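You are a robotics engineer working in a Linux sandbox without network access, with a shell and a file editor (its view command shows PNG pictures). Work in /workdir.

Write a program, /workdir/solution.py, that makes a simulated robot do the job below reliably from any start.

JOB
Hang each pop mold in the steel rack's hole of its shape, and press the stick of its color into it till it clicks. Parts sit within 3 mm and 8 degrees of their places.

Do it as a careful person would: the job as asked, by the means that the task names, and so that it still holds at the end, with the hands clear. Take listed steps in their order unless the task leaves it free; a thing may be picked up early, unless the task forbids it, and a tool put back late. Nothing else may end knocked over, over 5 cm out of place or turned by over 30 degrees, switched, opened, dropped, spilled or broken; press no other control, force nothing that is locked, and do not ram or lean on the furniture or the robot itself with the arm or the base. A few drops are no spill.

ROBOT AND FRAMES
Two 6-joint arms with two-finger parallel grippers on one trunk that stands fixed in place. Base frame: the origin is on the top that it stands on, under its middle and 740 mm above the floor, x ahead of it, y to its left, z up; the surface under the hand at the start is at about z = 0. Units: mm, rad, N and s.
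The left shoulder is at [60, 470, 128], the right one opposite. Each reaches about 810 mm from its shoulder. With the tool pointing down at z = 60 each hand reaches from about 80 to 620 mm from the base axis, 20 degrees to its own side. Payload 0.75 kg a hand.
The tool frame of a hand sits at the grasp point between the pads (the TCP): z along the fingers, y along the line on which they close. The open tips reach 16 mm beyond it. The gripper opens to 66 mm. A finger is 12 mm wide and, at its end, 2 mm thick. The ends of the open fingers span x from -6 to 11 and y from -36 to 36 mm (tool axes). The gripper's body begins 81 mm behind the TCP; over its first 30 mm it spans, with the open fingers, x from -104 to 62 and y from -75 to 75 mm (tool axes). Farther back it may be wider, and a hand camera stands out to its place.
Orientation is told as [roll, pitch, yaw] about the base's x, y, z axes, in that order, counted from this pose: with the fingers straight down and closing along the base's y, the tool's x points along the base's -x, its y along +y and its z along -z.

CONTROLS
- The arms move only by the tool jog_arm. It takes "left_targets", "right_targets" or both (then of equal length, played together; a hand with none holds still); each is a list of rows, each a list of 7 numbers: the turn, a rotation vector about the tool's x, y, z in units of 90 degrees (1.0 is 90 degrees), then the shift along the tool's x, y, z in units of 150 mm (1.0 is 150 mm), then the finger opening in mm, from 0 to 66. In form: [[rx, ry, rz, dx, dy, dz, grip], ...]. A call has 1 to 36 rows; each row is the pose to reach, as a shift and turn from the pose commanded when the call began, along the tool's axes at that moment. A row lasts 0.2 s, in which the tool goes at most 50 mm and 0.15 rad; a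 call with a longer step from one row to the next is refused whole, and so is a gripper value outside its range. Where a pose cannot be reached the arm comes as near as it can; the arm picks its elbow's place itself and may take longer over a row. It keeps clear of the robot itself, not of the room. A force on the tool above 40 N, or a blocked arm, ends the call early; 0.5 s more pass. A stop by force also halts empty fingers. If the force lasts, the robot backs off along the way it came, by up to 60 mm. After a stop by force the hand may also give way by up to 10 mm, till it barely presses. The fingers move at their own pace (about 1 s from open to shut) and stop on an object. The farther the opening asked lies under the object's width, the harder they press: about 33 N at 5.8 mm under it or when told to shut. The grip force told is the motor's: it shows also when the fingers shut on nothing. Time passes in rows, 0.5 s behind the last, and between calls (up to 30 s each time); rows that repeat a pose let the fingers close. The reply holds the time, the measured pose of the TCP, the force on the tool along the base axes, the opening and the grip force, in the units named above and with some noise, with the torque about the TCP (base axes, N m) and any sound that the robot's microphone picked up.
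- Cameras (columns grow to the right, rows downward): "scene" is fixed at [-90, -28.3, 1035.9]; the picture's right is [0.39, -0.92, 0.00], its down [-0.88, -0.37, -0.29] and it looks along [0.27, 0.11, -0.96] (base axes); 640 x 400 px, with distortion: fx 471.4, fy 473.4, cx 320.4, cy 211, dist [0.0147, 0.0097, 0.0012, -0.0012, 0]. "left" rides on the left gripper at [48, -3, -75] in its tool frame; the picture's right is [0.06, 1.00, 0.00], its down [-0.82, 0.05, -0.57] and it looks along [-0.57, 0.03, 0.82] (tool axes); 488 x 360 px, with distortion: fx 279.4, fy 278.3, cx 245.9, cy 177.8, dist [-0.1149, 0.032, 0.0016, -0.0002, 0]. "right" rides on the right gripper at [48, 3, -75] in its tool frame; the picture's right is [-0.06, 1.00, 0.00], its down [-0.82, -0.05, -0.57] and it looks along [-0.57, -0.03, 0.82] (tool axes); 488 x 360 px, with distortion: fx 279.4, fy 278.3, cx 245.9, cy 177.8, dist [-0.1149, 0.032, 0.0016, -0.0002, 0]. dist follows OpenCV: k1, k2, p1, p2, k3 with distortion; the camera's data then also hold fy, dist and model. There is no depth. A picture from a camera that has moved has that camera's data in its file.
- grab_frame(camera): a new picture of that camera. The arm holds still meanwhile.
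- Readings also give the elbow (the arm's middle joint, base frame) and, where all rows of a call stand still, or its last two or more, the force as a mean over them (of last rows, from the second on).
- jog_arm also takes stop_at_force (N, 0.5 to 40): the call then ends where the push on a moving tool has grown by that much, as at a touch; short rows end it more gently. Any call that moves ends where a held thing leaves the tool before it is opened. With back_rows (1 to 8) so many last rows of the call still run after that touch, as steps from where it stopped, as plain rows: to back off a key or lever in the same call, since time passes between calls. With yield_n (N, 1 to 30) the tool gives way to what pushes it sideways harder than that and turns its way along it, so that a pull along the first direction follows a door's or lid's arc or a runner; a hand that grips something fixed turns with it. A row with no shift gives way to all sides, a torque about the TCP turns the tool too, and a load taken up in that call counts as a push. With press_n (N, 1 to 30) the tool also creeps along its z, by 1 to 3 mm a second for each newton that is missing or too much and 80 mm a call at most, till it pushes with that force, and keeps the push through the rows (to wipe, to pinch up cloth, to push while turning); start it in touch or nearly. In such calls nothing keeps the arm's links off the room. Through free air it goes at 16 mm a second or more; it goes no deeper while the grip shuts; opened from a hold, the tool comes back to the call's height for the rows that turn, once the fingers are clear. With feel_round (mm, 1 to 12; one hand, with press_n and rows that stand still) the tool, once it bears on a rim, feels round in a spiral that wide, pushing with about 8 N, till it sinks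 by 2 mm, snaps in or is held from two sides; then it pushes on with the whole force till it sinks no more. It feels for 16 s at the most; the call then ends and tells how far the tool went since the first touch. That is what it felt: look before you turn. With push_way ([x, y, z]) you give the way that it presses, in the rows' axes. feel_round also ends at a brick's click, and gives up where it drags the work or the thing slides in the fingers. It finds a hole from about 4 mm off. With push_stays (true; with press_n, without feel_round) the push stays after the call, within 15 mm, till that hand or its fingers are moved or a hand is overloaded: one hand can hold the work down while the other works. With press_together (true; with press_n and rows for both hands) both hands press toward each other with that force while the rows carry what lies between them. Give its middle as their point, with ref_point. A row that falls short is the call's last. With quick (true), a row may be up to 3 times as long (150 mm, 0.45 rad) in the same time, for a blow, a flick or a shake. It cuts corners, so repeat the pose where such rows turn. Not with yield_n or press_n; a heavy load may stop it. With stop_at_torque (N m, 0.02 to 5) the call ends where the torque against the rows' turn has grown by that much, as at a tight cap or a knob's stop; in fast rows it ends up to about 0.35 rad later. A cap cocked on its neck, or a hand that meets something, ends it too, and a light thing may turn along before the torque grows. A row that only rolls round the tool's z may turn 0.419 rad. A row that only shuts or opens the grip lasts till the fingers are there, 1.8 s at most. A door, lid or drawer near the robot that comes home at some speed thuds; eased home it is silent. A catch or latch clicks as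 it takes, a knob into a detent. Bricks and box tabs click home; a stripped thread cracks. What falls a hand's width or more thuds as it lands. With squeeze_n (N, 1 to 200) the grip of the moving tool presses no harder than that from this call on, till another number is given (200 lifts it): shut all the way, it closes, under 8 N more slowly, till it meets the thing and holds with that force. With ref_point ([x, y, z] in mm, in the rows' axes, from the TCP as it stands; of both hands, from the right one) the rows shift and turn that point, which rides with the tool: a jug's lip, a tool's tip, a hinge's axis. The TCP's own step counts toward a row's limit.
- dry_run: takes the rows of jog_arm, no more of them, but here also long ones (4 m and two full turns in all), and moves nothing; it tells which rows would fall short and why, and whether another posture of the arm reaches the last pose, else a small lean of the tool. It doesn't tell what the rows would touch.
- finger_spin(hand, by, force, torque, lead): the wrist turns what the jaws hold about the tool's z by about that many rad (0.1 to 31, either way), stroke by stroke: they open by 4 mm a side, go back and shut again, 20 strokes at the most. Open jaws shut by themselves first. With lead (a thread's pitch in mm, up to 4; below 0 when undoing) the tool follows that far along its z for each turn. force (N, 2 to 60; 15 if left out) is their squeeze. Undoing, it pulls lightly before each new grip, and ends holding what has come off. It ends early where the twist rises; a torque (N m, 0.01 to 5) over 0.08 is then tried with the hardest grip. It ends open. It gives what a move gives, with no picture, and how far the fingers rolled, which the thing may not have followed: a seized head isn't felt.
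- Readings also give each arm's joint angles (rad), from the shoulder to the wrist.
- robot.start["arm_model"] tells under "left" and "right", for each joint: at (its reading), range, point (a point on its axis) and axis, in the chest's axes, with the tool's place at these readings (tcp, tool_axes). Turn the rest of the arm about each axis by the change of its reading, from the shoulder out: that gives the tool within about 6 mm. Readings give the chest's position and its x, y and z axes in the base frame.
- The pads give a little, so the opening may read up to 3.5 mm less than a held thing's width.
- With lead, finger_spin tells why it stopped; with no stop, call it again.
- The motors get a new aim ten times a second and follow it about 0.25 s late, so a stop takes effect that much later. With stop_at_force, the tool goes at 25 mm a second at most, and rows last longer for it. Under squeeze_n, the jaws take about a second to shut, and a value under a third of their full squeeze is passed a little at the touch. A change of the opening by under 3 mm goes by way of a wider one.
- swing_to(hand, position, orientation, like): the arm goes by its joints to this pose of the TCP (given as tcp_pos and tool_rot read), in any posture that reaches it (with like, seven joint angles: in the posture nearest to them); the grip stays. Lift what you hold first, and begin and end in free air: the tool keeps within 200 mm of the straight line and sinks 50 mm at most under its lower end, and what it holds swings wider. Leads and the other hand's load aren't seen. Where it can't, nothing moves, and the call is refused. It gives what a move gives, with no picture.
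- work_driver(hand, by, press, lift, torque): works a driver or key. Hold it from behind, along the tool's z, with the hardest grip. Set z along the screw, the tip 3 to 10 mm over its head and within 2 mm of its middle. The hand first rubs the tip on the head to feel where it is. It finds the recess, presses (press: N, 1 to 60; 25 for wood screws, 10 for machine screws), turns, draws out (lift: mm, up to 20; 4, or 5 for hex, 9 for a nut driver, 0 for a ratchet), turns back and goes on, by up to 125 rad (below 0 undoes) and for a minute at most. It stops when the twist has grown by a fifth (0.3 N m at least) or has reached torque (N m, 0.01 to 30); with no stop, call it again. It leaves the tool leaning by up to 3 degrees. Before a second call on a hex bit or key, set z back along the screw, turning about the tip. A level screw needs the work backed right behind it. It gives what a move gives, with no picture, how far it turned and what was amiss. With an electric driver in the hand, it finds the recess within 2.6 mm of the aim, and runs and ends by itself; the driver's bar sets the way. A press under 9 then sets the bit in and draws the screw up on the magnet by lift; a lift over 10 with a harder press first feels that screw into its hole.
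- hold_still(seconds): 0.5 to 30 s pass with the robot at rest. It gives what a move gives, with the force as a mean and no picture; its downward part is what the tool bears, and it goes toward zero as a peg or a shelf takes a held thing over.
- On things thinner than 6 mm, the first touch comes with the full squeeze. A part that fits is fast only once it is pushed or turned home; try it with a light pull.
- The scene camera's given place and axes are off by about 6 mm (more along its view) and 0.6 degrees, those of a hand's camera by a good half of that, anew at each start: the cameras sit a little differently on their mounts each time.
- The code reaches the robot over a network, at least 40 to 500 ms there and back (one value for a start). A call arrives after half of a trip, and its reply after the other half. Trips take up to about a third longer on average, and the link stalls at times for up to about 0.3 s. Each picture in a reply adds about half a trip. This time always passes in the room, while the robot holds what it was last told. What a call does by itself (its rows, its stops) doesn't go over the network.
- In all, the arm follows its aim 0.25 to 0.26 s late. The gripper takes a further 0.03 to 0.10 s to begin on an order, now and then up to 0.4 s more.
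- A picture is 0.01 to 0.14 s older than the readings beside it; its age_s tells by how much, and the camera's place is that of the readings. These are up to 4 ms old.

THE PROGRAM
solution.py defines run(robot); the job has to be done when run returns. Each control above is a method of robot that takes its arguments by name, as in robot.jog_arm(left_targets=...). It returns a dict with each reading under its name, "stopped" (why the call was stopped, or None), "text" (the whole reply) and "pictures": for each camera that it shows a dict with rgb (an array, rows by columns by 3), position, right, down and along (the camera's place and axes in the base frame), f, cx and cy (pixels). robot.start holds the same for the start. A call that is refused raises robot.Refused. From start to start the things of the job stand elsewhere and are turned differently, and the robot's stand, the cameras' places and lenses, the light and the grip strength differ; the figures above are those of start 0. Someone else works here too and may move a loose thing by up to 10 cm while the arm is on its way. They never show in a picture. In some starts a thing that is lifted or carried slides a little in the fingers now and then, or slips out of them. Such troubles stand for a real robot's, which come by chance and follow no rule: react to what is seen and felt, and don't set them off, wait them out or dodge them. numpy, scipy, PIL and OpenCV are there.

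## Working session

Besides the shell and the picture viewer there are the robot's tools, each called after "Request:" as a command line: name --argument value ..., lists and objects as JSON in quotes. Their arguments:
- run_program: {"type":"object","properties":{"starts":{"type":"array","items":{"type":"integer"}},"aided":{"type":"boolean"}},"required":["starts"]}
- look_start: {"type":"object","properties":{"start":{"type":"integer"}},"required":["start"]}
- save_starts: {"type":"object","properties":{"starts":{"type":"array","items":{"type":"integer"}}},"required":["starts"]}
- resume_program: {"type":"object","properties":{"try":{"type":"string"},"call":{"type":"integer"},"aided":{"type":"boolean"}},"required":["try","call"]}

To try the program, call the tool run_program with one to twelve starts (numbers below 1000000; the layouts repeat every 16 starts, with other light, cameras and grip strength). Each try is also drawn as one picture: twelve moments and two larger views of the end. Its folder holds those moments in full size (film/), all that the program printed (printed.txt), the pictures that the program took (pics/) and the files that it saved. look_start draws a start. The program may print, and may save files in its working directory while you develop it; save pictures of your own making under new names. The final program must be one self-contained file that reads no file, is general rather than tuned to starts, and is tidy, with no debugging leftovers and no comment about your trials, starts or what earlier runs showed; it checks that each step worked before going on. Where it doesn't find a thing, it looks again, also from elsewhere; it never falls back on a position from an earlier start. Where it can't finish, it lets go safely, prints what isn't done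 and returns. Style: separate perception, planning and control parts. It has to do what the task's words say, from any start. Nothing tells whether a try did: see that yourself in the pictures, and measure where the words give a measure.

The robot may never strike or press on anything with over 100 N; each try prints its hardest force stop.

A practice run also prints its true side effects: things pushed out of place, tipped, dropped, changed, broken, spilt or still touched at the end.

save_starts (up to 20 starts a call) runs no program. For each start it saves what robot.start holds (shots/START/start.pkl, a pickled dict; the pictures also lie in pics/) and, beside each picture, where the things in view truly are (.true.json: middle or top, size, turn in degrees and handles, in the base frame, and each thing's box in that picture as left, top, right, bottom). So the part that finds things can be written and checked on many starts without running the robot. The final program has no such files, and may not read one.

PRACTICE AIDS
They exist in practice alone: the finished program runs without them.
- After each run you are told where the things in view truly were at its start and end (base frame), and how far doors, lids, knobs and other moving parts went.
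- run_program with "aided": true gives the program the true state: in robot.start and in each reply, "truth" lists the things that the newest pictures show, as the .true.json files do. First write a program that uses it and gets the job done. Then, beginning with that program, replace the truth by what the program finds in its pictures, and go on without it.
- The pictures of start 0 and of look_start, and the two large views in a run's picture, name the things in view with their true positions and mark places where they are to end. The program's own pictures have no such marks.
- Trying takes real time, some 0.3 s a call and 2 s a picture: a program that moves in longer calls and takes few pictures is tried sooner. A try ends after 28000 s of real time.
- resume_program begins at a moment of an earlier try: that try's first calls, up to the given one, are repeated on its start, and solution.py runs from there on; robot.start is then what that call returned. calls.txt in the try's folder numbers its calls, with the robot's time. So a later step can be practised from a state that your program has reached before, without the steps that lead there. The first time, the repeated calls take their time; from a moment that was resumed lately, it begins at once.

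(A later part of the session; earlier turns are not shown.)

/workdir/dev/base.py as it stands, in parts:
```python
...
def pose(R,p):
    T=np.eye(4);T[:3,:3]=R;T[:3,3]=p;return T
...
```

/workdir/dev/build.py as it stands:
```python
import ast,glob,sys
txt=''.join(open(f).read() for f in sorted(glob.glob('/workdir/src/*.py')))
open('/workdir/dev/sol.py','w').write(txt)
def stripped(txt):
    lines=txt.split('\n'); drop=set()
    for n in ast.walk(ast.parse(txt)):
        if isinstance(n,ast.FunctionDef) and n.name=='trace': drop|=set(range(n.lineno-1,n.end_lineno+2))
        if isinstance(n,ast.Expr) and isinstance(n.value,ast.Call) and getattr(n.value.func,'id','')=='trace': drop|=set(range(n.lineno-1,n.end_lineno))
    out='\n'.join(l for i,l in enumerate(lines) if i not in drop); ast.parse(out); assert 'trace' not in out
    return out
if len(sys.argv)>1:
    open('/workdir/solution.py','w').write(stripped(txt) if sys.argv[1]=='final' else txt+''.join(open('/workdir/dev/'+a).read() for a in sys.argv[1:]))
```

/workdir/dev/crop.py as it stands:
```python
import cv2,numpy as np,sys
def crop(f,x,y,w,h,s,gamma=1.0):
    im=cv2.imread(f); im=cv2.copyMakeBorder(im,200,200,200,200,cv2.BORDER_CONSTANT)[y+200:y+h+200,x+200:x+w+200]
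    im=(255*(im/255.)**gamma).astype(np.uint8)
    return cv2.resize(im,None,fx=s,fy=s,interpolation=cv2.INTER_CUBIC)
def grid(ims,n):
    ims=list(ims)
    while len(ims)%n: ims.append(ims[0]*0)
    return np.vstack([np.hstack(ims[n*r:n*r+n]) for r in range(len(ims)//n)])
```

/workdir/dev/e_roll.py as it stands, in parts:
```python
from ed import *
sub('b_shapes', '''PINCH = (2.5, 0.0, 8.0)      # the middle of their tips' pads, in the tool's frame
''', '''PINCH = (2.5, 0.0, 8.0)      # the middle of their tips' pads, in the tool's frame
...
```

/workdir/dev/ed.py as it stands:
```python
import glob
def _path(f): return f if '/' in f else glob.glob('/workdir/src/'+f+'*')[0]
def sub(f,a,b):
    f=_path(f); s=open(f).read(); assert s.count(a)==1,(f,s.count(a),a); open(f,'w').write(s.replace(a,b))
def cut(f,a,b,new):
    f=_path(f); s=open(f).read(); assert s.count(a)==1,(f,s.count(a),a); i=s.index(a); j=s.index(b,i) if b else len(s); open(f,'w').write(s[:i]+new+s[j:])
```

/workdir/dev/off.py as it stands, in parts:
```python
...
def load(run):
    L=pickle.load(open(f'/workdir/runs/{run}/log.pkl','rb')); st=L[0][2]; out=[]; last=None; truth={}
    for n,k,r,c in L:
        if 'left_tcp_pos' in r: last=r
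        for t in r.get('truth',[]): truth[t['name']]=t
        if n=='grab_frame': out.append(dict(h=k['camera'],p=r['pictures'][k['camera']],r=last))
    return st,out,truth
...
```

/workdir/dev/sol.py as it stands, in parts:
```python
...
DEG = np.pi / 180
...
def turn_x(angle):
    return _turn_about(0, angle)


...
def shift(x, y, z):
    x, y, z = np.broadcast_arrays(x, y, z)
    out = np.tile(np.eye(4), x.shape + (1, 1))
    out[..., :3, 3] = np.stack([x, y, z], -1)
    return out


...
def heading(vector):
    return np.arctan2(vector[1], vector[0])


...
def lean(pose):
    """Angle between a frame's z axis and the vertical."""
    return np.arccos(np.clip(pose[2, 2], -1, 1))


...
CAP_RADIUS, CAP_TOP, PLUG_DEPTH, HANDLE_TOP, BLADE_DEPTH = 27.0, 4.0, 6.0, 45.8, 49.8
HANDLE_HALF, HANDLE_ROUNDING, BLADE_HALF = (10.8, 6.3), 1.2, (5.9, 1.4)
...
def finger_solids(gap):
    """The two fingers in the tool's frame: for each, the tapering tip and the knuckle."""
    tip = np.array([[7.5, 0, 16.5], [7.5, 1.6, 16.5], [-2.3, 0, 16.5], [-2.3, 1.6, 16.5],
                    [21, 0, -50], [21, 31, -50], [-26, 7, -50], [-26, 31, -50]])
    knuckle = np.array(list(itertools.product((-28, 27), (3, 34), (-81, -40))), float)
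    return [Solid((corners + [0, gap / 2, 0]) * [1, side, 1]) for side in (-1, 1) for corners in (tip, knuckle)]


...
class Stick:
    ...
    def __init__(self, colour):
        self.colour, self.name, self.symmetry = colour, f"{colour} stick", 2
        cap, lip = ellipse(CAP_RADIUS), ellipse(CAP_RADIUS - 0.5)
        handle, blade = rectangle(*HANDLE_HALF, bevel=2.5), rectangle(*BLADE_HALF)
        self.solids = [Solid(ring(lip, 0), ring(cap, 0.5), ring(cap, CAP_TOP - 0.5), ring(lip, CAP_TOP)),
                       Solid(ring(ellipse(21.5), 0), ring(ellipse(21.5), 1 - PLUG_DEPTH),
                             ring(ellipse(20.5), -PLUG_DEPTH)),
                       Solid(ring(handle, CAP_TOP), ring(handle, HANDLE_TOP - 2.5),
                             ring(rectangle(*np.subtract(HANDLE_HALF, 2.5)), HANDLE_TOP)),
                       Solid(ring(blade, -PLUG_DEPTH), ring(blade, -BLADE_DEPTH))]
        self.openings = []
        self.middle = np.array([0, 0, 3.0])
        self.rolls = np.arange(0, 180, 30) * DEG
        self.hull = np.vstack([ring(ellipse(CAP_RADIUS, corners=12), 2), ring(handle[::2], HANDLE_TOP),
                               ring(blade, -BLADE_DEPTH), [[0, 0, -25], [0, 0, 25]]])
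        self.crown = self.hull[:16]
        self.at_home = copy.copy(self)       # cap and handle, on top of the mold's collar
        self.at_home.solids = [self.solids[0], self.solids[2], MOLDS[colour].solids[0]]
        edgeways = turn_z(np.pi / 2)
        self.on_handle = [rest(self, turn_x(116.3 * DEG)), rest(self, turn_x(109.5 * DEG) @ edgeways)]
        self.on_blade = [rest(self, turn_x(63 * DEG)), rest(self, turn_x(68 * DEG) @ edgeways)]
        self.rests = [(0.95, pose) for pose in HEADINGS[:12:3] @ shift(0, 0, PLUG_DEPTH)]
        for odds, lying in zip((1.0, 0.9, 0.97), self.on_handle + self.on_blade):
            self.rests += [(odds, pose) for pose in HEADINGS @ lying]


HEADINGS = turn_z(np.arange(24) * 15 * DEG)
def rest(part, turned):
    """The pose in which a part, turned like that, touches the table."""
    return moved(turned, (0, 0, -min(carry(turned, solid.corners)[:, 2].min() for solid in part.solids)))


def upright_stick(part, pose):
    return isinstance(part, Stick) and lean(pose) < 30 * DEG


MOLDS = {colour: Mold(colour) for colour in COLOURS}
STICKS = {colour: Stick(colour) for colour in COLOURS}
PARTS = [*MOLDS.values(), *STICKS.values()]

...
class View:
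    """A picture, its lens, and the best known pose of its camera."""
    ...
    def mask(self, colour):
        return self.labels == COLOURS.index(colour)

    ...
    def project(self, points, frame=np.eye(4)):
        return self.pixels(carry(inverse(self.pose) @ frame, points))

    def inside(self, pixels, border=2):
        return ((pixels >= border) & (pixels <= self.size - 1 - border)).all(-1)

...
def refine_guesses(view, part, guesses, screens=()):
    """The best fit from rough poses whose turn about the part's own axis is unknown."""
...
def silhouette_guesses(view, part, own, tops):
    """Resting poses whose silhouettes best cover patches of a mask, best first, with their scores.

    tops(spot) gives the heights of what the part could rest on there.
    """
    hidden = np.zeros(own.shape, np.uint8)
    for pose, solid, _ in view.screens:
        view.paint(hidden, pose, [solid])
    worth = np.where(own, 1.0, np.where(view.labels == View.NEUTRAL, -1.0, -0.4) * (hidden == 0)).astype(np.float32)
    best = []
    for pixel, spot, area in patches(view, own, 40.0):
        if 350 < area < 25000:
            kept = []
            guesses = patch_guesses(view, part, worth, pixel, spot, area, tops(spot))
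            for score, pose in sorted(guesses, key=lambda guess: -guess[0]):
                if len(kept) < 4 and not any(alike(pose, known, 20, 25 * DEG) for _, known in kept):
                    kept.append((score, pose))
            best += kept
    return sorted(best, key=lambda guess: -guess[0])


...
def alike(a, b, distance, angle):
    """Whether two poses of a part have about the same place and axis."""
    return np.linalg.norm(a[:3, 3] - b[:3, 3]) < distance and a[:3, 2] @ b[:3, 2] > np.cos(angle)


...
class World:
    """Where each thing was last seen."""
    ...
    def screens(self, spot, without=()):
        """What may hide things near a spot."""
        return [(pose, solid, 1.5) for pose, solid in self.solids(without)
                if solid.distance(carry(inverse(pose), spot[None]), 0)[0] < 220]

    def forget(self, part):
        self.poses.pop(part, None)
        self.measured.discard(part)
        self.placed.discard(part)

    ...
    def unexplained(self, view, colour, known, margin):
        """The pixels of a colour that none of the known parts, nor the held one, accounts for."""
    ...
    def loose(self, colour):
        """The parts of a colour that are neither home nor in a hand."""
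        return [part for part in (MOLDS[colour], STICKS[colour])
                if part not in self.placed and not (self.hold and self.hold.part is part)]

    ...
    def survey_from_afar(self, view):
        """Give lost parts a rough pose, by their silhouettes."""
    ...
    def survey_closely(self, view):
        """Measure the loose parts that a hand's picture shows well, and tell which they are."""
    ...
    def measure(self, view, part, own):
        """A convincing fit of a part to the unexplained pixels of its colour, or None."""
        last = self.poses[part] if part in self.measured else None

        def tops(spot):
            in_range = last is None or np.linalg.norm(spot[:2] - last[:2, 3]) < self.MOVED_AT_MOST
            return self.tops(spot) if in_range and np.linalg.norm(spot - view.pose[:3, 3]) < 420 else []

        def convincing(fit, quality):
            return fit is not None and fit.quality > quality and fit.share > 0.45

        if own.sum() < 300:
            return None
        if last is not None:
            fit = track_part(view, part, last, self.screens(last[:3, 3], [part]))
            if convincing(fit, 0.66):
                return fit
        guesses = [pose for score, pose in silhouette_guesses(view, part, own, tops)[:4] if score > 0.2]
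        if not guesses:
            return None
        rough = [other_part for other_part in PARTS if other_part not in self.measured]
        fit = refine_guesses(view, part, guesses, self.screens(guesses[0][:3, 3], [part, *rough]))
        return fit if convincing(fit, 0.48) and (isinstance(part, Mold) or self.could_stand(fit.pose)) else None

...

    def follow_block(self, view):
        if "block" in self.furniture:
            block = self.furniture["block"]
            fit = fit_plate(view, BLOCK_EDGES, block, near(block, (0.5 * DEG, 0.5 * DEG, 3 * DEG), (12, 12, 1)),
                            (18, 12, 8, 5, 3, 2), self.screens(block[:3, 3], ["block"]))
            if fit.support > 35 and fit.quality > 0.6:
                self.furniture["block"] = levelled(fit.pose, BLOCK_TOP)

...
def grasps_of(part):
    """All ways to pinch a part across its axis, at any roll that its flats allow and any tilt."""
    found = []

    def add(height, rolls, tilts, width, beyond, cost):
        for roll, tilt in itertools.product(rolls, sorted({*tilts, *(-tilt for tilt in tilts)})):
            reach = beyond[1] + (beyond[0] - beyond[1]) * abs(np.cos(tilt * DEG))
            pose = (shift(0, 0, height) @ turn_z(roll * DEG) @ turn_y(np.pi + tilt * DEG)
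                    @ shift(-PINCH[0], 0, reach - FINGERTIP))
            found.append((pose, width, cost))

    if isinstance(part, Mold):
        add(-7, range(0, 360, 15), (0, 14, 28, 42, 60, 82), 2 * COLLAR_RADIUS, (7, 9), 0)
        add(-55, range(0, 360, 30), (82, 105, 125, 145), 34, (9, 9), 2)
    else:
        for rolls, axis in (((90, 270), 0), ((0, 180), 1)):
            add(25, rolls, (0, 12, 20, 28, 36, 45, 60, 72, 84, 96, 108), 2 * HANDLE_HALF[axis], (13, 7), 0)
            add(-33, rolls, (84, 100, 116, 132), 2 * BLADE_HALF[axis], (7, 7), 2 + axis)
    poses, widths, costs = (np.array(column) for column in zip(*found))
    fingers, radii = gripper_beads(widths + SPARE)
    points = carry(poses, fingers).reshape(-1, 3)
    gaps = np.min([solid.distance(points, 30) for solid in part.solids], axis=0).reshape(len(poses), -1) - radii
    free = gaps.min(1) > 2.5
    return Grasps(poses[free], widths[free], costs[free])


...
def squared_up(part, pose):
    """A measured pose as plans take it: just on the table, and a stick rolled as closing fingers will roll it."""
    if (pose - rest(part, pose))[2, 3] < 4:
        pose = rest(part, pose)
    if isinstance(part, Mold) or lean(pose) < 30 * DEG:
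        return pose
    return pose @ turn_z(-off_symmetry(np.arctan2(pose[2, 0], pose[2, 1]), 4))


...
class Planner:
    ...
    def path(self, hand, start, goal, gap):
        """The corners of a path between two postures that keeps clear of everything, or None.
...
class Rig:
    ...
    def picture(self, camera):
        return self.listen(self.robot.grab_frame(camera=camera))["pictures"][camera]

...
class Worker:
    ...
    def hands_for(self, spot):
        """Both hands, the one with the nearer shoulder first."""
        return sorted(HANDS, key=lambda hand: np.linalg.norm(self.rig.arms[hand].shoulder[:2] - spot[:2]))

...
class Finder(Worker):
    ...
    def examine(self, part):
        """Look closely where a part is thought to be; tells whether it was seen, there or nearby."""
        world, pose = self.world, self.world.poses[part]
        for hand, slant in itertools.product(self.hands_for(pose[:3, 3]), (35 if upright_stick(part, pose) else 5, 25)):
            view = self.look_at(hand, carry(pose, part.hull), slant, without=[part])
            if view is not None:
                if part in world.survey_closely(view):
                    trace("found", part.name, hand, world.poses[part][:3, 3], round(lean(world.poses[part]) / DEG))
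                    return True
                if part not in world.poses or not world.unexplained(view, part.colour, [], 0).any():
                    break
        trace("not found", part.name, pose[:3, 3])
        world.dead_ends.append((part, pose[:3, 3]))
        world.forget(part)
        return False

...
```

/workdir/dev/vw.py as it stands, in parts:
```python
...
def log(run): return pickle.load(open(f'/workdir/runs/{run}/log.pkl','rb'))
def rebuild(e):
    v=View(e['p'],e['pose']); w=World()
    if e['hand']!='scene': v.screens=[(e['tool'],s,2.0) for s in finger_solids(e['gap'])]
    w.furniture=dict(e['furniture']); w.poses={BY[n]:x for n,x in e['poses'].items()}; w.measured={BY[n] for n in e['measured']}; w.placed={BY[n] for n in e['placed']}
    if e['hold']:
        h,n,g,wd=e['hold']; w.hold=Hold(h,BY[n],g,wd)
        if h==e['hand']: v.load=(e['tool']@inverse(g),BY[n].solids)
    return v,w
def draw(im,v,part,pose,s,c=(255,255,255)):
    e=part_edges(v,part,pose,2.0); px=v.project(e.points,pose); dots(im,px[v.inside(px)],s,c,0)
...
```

```bash
cd /workdir/dev; cp sol.py sol_old.py; cat > e_up.py <<'EOF'
from ed import *
sub('b_shapes', '''        self.rests = [(0.95, pose) for pose in HEADINGS[:12:3] @ shift(0, 0, PLUG_DEPTH)]
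''', '''        self.rests = [(0.95, pose) for pose in HEADINGS[:12:3] @ shift(0, 0, PLUG_DEPTH)]
        self.rests += [(0.9, pose) for pose in HEADINGS[:12:3] @ rest(self, turn_x(np.pi))]
''')
sub('g_planning', '''    if isinstance(part, Mold) or lean(pose) < 30 * DEG:
''', '''    if isinstance(part, Mold) or np.sin(lean(pose)) < 0.5:
''')
sub('g_planning', "(84, 100, 116, 132), 2 * BLADE_HALF", "(84, 100, 116, 132, 148, 164), 2 * BLADE_HALF")
EOF
python3 e_up.py; python3 build.py; cat > up2.py <<'EOF'
from vw import *
d=log('022_start27183'); P=STICKS['purple']
for e in d['views']:
    if 241<=e['n']<=935 and not e['hold']:
        v,w=rebuild(e)
        if e['hand']=='scene':
            w.forget(P); w.survey_from_afar(v)
        else:
            px=v.project(np.array([[150.,-135,40]]))
            if not v.inside(px)[0] or v.mask('purple').sum()<300: continue
            if P not in w.survey_closely(v): print(e['n'],e['hand'],'-'); continue
        x=w.poses.get(P)
        print(e['n'],e['hand'],None if x is None else (x[:3,3].round().tolist(),round(lean(x)/DEG),round(heading(x[:3,0])/DEG)%180))
EOF
python3 up2.py | paste - - | column -t -s$'\t'
```

```text
bash: column: command not found
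```

```bash
cd /workdir/dev; python3 up2.py | tr -d ',' | paste - - - 
```

```text
243 right ([142.0 -129.0 46.0] 180 36)	247 right ([143.0 -129.0 45.0] 180 25)	250 right ([142.0 -129.0 46.0] 180 25)
262 right ([150.0 -134.0 46.0] 180 73)	264 right ([150.0 -135.0 45.0] 180 72)	270 left ([149.0 -134.0 46.0] 180 25)
274 left ([150.0 -134.0 45.0] 180 27)	286 right ([152.0 -141.0 45.0] 180 15)	288 right ([152.0 -140.0 46.0] 180 15)
292 left ([150.0 -136.0 47.0] 124 17)	298 right -	301 right -
311 right -	313 right -	316 left ([152.0 -139.0 46.0] 180 17)
322 right -	326 right -	335 right ([154.0 -141.0 45.0] 180 20)
337 right ([153.0 -141.0 45.0] 180 19)	340 left ([152.0 -140.0 46.0] 180 16)	342 left -
344 scene ([153.0 -143.0 46.0] 180 45)	347 scene ([153.0 -143.0 46.0] 180 45)	350 scene ([153.0 -143.0 46.0] 180 45)
353 right ([153.0 -140.0 45.0] 180 18)	355 right ([152.0 -141.0 46.0] 180 53)	357 right ([152.0 -140.0 42.0] 69 15)
359 right ([152.0 -140.0 45.0] 180 20)	363 right -	366 left -
434 right -	474 left ([152.0 -141.0 45.0] 180 9)	504 scene ([153.0 -143.0 46.0] 180 45)
511 right -	515 right -	606 right -
660 right ([153.0 -140.0 45.0] 180 73)	747 left -	749 left ([153.0 -139.0 47.0] 180 17)
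756 right -	758 right ([152.0 -140.0 46.0] 180 15)	760 right ([153.0 -140.0 46.0] 180 15)
764 left -	766 left ([151.0 -137.0 46.0] 134 38)	773 right -
776 right -	785 right ([152.0 -141.0 46.0] 180 148)	787 right ([152.0 -141.0 46.0] 180 150)
791 left ([152.0 -139.0 47.0] 180 17)	793 left -	796 scene ([153.0 -143.0 46.0] 180 45)
799 scene ([153.0 -143.0 46.0] 180 45)	802 scene ([153.0 -142.0 46.0] 180 45)	805 right ([153.0 -140.0 45.0] 180 20)
807 right ([152.0 -141.0 46.0] 180 166)	813 right ([154.0 -143.0 43.0] 115 155)	819 left ([153.0 -141.0 46.0] 180 19)
821 left -	858 left -	866 right -
868 scene ([153.0 -143.0 46.0] 180 45)	870 right ([152.0 -140.0 46.0] 180 13)	872 right ([152.0 -140.0 46.0] 180 13)
876 left ([152.0 -140.0 46.0] 180 52)	878 left -	881 scene ([153.0 -143.0 46.0] 180 45)
884 scene ([153.0 -142.0 46.0] 180 45)	887 right ([152.0 -141.0 46.0] 180 18)	893 left ([154.0 -140.0 46.0] 180 20)
895 left -	899 right -	904 left -
909 right -	914 left -	917 right ([152.0 -140.0 44.0] 180 42)
919 right ([151.0 -140.0 37.0] 111 70)	924 right ([153.0 -141.0 46.0] 180 20)	927 right ([153.0 -142.0 45.0] 177 24)
```

```bash
cd /workdir/dev; cat > up3.py <<'EOF'
from vw import *
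d=log('022_start27183'); P=STICKS['purple']; V={e['n']:e for e in d['views']}
for n in (292,342,357,766,793,878,919):
    v,w=rebuild(V[n]); own=w.unexplained(v,'purple',[p for p in w.placed if p.colour=='purple'],7)
    G=silhouette_guesses(v,P,own,w.tops)
    print(n,[(round(s,2),round(x[2,3]),round(lean(x)/DEG)) for s,x in G[:5]])
    scr=w.screens(G[0][1][:3,3],[P,*[p for p in PARTS if p not in w.measured]])
    for name,gs in (('all',[x for s,x in G[:4]]),('true',[shift(152,-140,45.8)@turn_x(np.pi)])):
        f=refine_guesses(v,P,gs,scr); print('    ',name,f.pose[:3,3].round(),round(lean(f.pose)/DEG),round(f.support),round(f.quality,2),round(f.share,2))
EOF
python3 up3.py
```

```text
292 [(np.float64(0.77), 24, 63), (np.float64(0.76), 26, 116), (np.float64(0.73), 24, 63), (np.float64(0.72), 26, 116)]
     all [ 150. -136.   47.] 124 74 0.5 1.01
     true [ 152. -139.   46.] 180 129 0.86 1.0
342 [(np.float64(0.78), 26, 116), (np.float64(0.78), 24, 63), (np.float64(0.76), 24, 63), (np.float64(0.75), 26, 116)]
     all [ 152. -138.   41.] 116 66 0.4 1.0
     true [ 152. -140.   46.] 180 122 0.77 1.0
357 [(np.float64(0.58), 26, 116), (np.float64(0.56), 24, 63), (np.float64(0.51), 27, 110), (np.float64(0.48), 26, 116)]
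     all [ 152. -140.   42.] 69 43 0.72 0.54
     true [ 152. -141.   46.] 180 73 0.74 0.73
766 [(np.float64(0.76), 24, 63), (np.float64(0.76), 26, 116), (np.float64(0.75), 26, 116), (np.float64(0.74), 24, 63)]
     all [ 151. -137.   46.] 134 87 0.59 1.01
     true [ 152. -140.   47.] 180 131 0.89 0.99
793 [(np.float64(0.77), 26, 116), (np.float64(0.77), 24, 63), (np.float64(0.75), 24, 63), (np.float64(0.74), 26, 116)]
     all [ 153. -137.   42.] 117 63 0.4 1.0
     true [ 152. -140.   46.] 180 122 0.78 1.0
878 [(np.float64(0.75), 24, 63), (np.float64(0.75), 26, 116), (np.float64(0.73), 24, 63), (np.float64(0.73), 24, 63)]
     all [ 153. -142.   41.] 117 64 0.39 0.99
     true [ 153. -140.   46.] 180 137 0.88 1.02
919 [(np.float64(0.67), 26, 116), (np.float64(0.67), 24, 63), (np.float64(0.64), 26, 116), (np.float64(0.6), 24, 63)]
     all [ 151. -140.   37.] 111 38 0.56 0.51
     true [ 151. -140.   45.] 180 49 0.75 0.43
```

```bash
cd /workdir/dev; cat > e_up2.py <<'EOF'
from ed import *
sub('e_parts', '''                if len(kept) < 4 and not any(alike(pose, known, 20, 25 * DEG) for _, known in kept):
''', '''                new_way = all(abs(lean(pose) - lean(known)) > 30 * DEG for _, known in kept)
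                if new_way or (len(kept) < 4 and not any(alike(pose, known, 20, 25 * DEG) for _, known in kept)):
''')
cut('f_world', '''        guesses = [pose for score, pose in silhouette_guesses(view, part, own, tops)[:4]''', '''    def follow_block''', '''        guesses = [pose for score, pose in silhouette_guesses(view, part, own, tops) if score > 0.2]
        rough, fits = [other_part for other_part in PARTS if other_part not in self.measured], []
        for batch in (guesses[:4], guesses[4:9]):
            if batch and not any(fit.quality > 0.74 for fit in fits):
                fit = refine_guesses(view, part, batch, self.screens(batch[0][:3, 3], [part, *rough]))
                if convincing(fit, self.quality_needed(part, fit.pose)):
                    fits.append(fit)
        return max(fits, key=lambda fit: fit.support * fit.quality, default=None)

    def quality_needed(self, part, pose):
        """A stick is believed to be upright only where something holds it up, and hardly to be in mid-air."""
        tops = self.tops(pose[:3, 3])
        if upright_stick(part, pose):
            return 0.48 if any(abs(pose[2, 3] - PLUG_DEPTH / 2 - top) < 9 for top in tops if top) else np.inf
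        lowest = (pose - rest(part, pose))[2, 3]
        return 0.48 if isinstance(part, Mold) or any(abs(lowest - top) < 9 for top in [0, *tops]) else 0.74

''')
EOF
python3 e_up2.py; python3 build.py; python3 up2.py | tr -d ',' | grep -v scene | sed -e 's/\.0//g' | paste - - - -; cat off.py | head -20
```

```text
243 right ([142 -129 46] 180 36)	247 right ([143 -129 45] 180 25)	250 right ([142 -129 46] 180 25)	262 right ([150 -134 46] 180 73)
264 right ([150 -135 45] 180 72)	270 left ([149 -134 46] 180 25)	274 left ([150 -134 45] 180 27)	286 right ([152 -141 45] 180 15)
288 right ([152 -140 46] 180 15)	292 left ([152 -139 46] 180 23)	298 right ([152 -141 46] 180 156)	301 right ([152 -140 46] 180 23)
311 right ([152 -140 46] 180 11)	313 right ([152 -140 45] 180 6)	316 left ([152 -139 46] 180 17)	322 right ([152 -141 46] 180 37)
326 right ([153 -142 44] 180 16)	335 right ([154 -141 45] 180 20)	337 right ([153 -141 45] 180 19)	340 left ([152 -140 46] 180 16)
342 left ([152 -140 46] 180 20)	353 right ([153 -140 45] 180 18)	355 right ([152 -141 46] 180 53)	357 right ([152 -141 46] 180 16)
359 right ([152 -140 45] 180 20)	363 right -	366 left -	434 right -
474 left ([152 -141 45] 180 9)	511 right -	515 right -	606 right -
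660 right ([153 -140 45] 180 73)	747 left -	749 left ([153 -139 47] 180 17)	756 right ([151 -140 44] 180 17)
758 right ([152 -140 46] 180 15)	760 right ([153 -140 46] 180 15)	764 left ([152 -140 46] 180 49)	766 left ([152 -140 47] 180 50)
773 right ([152 -141 46] 180 13)	776 right ([152 -142 46] 180 17)	785 right ([152 -141 46] 180 148)	787 right ([152 -141 46] 180 150)
791 left ([152 -139 47] 180 17)	793 left ([152 -140 46] 180 23)	805 right ([153 -140 45] 180 20)	807 right ([152 -141 46] 180 166)
813 right ([152 -142 46] 180 16)	819 left ([153 -141 46] 180 19)	821 left -	858 left -
866 right ([151 -140 44] 180 17)	870 right ([152 -140 46] 180 13)	872 right ([152 -140 46] 180 13)	876 left ([152 -140 46] 180 52)
878 left ([153 -140 46] 180 20)	887 right ([152 -141 46] 180 18)	893 left ([154 -140 46] 180 20)	895 left -
899 right -	904 left -	909 right ([152 -140 45] 180 10)	914 left -
917 right ([152 -140 44] 180 42)	919 right -	924 right ([153 -141 46] 180 20)	927 right ([153 -142 45] 177 24)
# offline helpers: calibrate a logged run with the program's own classes
import sys,pickle,time; sys.path.insert(0,'/workdir/dev')
from sol import *
from crop import grid
np.set_printoptions(precision=2,suppress=True,linewidth=200)
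def readpose(r,h):
    a=r[h+'_tool_rot']; return shift(*r[h+'_tcp_pos'])@turn_z(a[2])@turn_y(a[1])@turn_x(a[0])@DOWN
def load(run):
    L=pickle.load(open(f'/workdir/runs/{run}/log.pkl','rb')); st=L[0][2]; out=[]; last=None; truth={}
    for n,k,r,c in L:
        if 'left_tcp_pos' in r: last=r
        for t in r.get('truth',[]): truth[t['name']]=t
        if n=='grab_frame': out.append(dict(h=k['camera'],p=r['pictures'][k['camera']],r=last))
    return st,out,truth
def mkcal(st):
    arms={h:Kinematics(st['arm_model'][h],np.array(st['chest position'])) for h in HANDS}
    seats={h:inverse(readpose(st,h))@View(st['pictures'][h]).told for h in HANDS}
    for h in HANDS: seats[h][:3,3]=[48,-3*arms[h].side,-74.6]
    cal=Calibration(arms,seats)
    for h in HANDS:
```

```bash
cd /workdir/dev; cat > e_up3.py <<'EOF'
from ed import *
sub('b_shapes', '''def upright_stick(part, pose):
    return isinstance(part, Stick) and lean(pose) < 30 * DEG
''', '''def upright_stick(part, pose):
    return isinstance(part, Stick) and lean(pose) < 30 * DEG


def lying_stick(part, pose):
    return isinstance(part, Stick) and 30 * DEG < lean(pose) < 150 * DEG
''')
sub('g_planning', '''    if isinstance(part, Mold) or np.sin(lean(pose)) < 0.5:
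''', '''    if not lying_stick(part, pose):
''')
sub('i_job', '''        for hand, slant in itertools.product(self.hands_for(pose[:3, 3]), (35 if upright_stick(part, pose) else 5, 25)):
''', '''        slants = (5, 25) if isinstance(part, Mold) or lying_stick(part, pose) else (35, 25)
        for hand, slant in itertools.product(self.hands_for(pose[:3, 3]), slants):
''')
EOF
python3 e_up3.py; python3 build.py; cat > rg.py <<'EOF'
import sys,glob,os,pickle,time,importlib,numpy as np
sys.path.insert(0,'/workdir/dev')
S=importlib.import_module(sys.argv[1]); BY={p.name:p for p in S.PARTS}; out={}; t0=time.process_time()
for r in sorted(glob.glob('/workdir/runs/02[12]*')):
    if '27183' in r: continue
    V={e['n']:e for e in pickle.load(open(r+'/log.pkl','rb'))['views']}
    ns=[int(l.split()[0]) for l in open(r+'/say.txt') if ' found ' in l]
    for n in ns[::2]:
        if n not in V: continue
        e=V[n]; v=S.View(e['p'],e['pose']); w=S.World(); v.screens=[(e['tool'],s,2.0) for s in S.finger_solids(e['gap'])]
        w.furniture=dict(e['furniture']); w.poses={BY[k]:x for k,x in e['poses'].items()}; w.placed={BY[k] for k in e['placed']}; w.measured=set(w.placed)
        out[r[-8:],n]={p.name:w.poses[p] for p in w.survey_closely(v)}
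    del V
pickle.dump(out,open(f'rg_{sys.argv[1]}.pkl','wb')); print(sys.argv[1],len(out),time.process_time()-t0)
EOF
export OMP_NUM_THREADS=1; (python3 rg.py sol_old & python3 rg.py sol; wait)
```

```text
sol_old 203 346.915215899
sol 203 398.549640041
```

```bash
cd /workdir/dev; cat > rg2.py <<'EOF'
from vw import *
A,B=(pickle.load(open(f'rg_{k}.pkl','rb')) for k in ('sol_old','sol')); same=0
f=lambda x:None if x is None else (x[:3,3].round().astype(int).tolist(),round(lean(x)/DEG))
for k in A:
    for n in set(A[k])|set(B[k]):
        a,b=A[k].get(n),B[k].get(n)
        if a is not None and b is not None and alike(a,b,2,3*DEG): same+=1
        else: print(k,n,f(a),'->',f(b))
print(same)
EOF
python3 rg2.py
```

```text
('tart2005', 58) purple mold None -> ([207, -383, 78], 5)
('tart2005', 58) purple stick ([208, -387, 60], 0) -> None
('tart2009', 380) green stick ([208, -414, 20], 61) -> None
270
```

```bash
cd /workdir/dev; cat > rg3.py <<'EOF'
from vw import *
import sol
ims=[]
for run,n,c in (('021_start2005',58,'purple'),('021_start2009',380,'green')):
    e={e['n']:e for e in log(run)['views']}[n]; v,w=rebuild(e); w.measured=set(w.placed)
    own=w.unexplained(v,c,[p for p in w.placed if p.colour==c],7)
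    for P in w.loose(c):
        G=silhouette_guesses(v,P,own,lambda s:w.tops(s) if np.linalg.norm(s-v.pose[:3,3])<420 else [])
        print(n,P.name,[(round(float(s),2),round(x[2,3]),round(lean(x)/DEG)) for s,x in G[:9]])
        for b in (G[:4],G[4:9]):
            if not b: continue
            f=refine_guesses(v,P,[x for s,x in b],w.screens(b[0][1][:3,3],[P,*[p for p in PARTS if p not in w.measured]])); print('    ',f.pose[:3,3].round(),round(lean(f.pose)/DEG),round(f.support),round(f.quality,2),round(f.share,2),w.quality_needed(P,f.pose))
    ims.append(picture(e,1.2,False))
cv2.imwrite('/workdir/view/a.png',grid(ims,2))
EOF
python3 rg3.py
```

```text
58 purple mold [(0.8, 82, 0), (0.58, 0, 180), (0.51, 27, 82), (0.5, 27, 82)]
     [ 207. -383.   78.] 5 106 0.5 0.93 0.48
58 purple stick [(0.87, 58, 0), (0.82, 46, 180), (0.68, 24, 63), (0.66, 24, 63), (0.66, 26, 116)]
     [ 207. -387.   64.] 180 110 0.65 1.0 0.74
     [ 210. -378.   61.] 116 32 0.22 0.88 0.74
380 green stick [(0.34, 24, 63), (0.2, 26, 116), (0.15, 24, 63), (0.12, 26, 116), (-0.03, 46, 180)]
     [ 208. -413.   21.] 61 63 0.7 0.87 0.48
     [ 201. -419.   47.] 180 15 0.17 0.9 0.48
```

View /workdir/view/a.png

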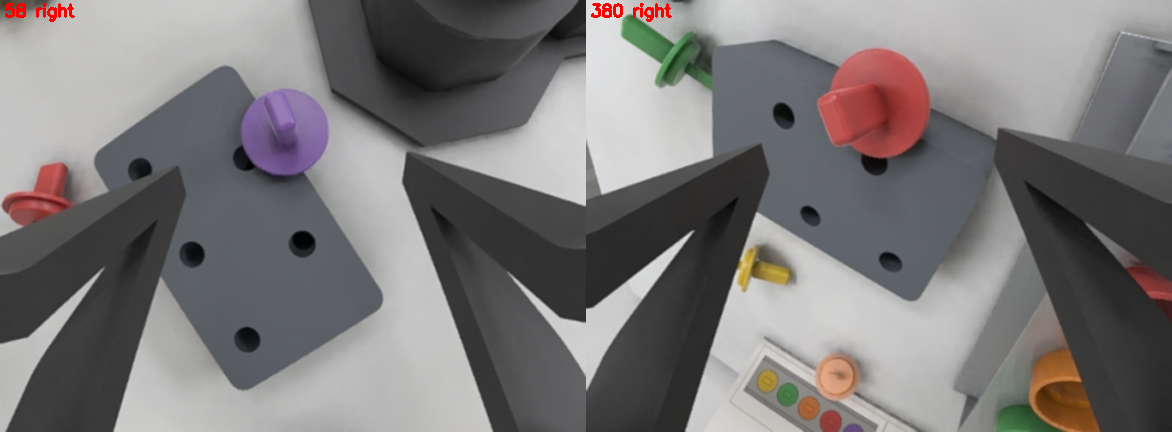

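```bash
cd /workdir/dev; cat > e_up4.py <<'EOF'
from ed import *
cut('f_world', '''        rough, fits = [other_part''', '''    def quality_needed''', '''        rough, fits = [other_part for other_part in PARTS if other_part not in self.measured], []
        for way in {way_up(pose) for pose in guesses}:
            batch = [pose for pose in guesses if way_up(pose) == way][:4]
            fit = refine_guesses(view, part, batch, self.screens(batch[0][:3, 3], [part, *rough]))
            if convincing(fit, self.quality_needed(part, fit.pose)):
                fits.append(fit)
        return max(fits, key=lambda fit: fit.support * fit.quality, default=None)

''')
sub('e_parts', "all(abs(lean(pose) - lean(known)) > 30 * DEG for _, known in kept)", "all(way_up(pose) != way_up(known) for _, known in kept)")
sub('b_shapes', '''def upright_stick(part, pose):
    return isinstance(part, Stick) and lean(pose) < 30 * DEG


def lying_stick(part, pose):
    return isinstance(part, Stick) and 30 * DEG < lean(pose) < 150 * DEG
''', '''def way_up(pose):
    return "upright" if lean(pose) < 30 * DEG else "lying" if lean(pose) < 150 * DEG else "upside down"


def upright_stick(part, pose):
    return isinstance(part, Stick) and way_up(pose) == "upright"
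''')
sub('g_planning', "    if not lying_stick(part, pose):\n", '''    if isinstance(part, Mold) or way_up(pose) != "lying":\n''')
sub('i_job', "isinstance(part, Mold) or lying_stick(part, pose) else", 'isinstance(part, Mold) or way_up(pose) == "lying" else')
sub('f_world', "for way in {way_up(pose) for pose in guesses}:", "for way in sorted(set(map(way_up, guesses))):")
EOF
python3 e_up4.py; python3 build.py; export OMP_NUM_THREADS=1; (python3 rg.py sol & python3 up2.py | tr -d ',' | grep -v scene | sed -e 's/\.0//g' | awk '{print $(NF-1)}' | sort | uniq -c; wait); python3 rg2.py
```

```text
      1 177
     53 180
      7 left
      7 right
sol 203 524.70155213
('tart2006', 44) yellow mold None -> ([303, 231, 27], 81)
('tart2009', 380) green stick ([208, -414, 20], 61) -> None
('rt223606', 49) yellow mold None -> ([301, 232, 27], 81)
271
```

```bash
cd /workdir/dev; cat > rg3.py <<'EOF'
from vw import *
import sol
ims=[]
_r=sol.refine_guesses
def spy(view,part,guesses,screens=()):
    f=_r(view,part,guesses,screens)
    if part.colour==C: print('    ',part.name,way_up(guesses[0]),len(guesses),f.pose[:3,3].round(),round(lean(f.pose)/DEG),round(f.support),round(f.quality,2),round(f.share,2))
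    return f
sol.refine_guesses=spy
for run,n,C in (('021_start2006',44,'yellow'),('022_start223606',49,'yellow'),('021_start2009',380,'green')):
    e={e['n']:e for e in log(run)['views']}[n]; v,w=rebuild(e); w.measured=set(w.placed)
    print(run,n); seen=w.survey_closely(v); im=picture(e,1.2,False)
    for p in seen: draw(im,v,p,w.poses[p],1.2)
    ims.append(im)
cv2.imwrite('/workdir/view/a.png',grid(ims,2))
EOF
python3 rg3.py
```

```text
021_start2006 44
     yellow mold lying 3 [303. 231.  27.] 81 25 0.54 0.64
     yellow mold upright 1 [280. 186.  71.] 0 42 0.83 0.4
     yellow mold upside down 1 [282. 193.  -9.] 180 16 0.35 0.61
     yellow stick lying 4 [275. 199.  26.] 112 14 0.28 0.66
     yellow stick upside down 1 [272. 159.  49.] 176 16 0.29 0.58
022_start223606 49
     yellow mold lying 3 [301. 232.  27.] 81 25 0.56 0.62
     yellow mold upright 1 [275. 178.  79.] 0 39 0.88 0.34
     yellow mold upside down 1 [280. 191.  -7.] 180 16 0.34 0.61
     yellow stick lying 4 [265. 172.  26.] 113 20 0.25 0.93
     yellow stick upside down 1 [263. 175.  44.] 180 16 0.29 0.58
021_start2009 380
     green stick lying 1 [ 208. -414.   20.] 61 62 0.7 0.86
```

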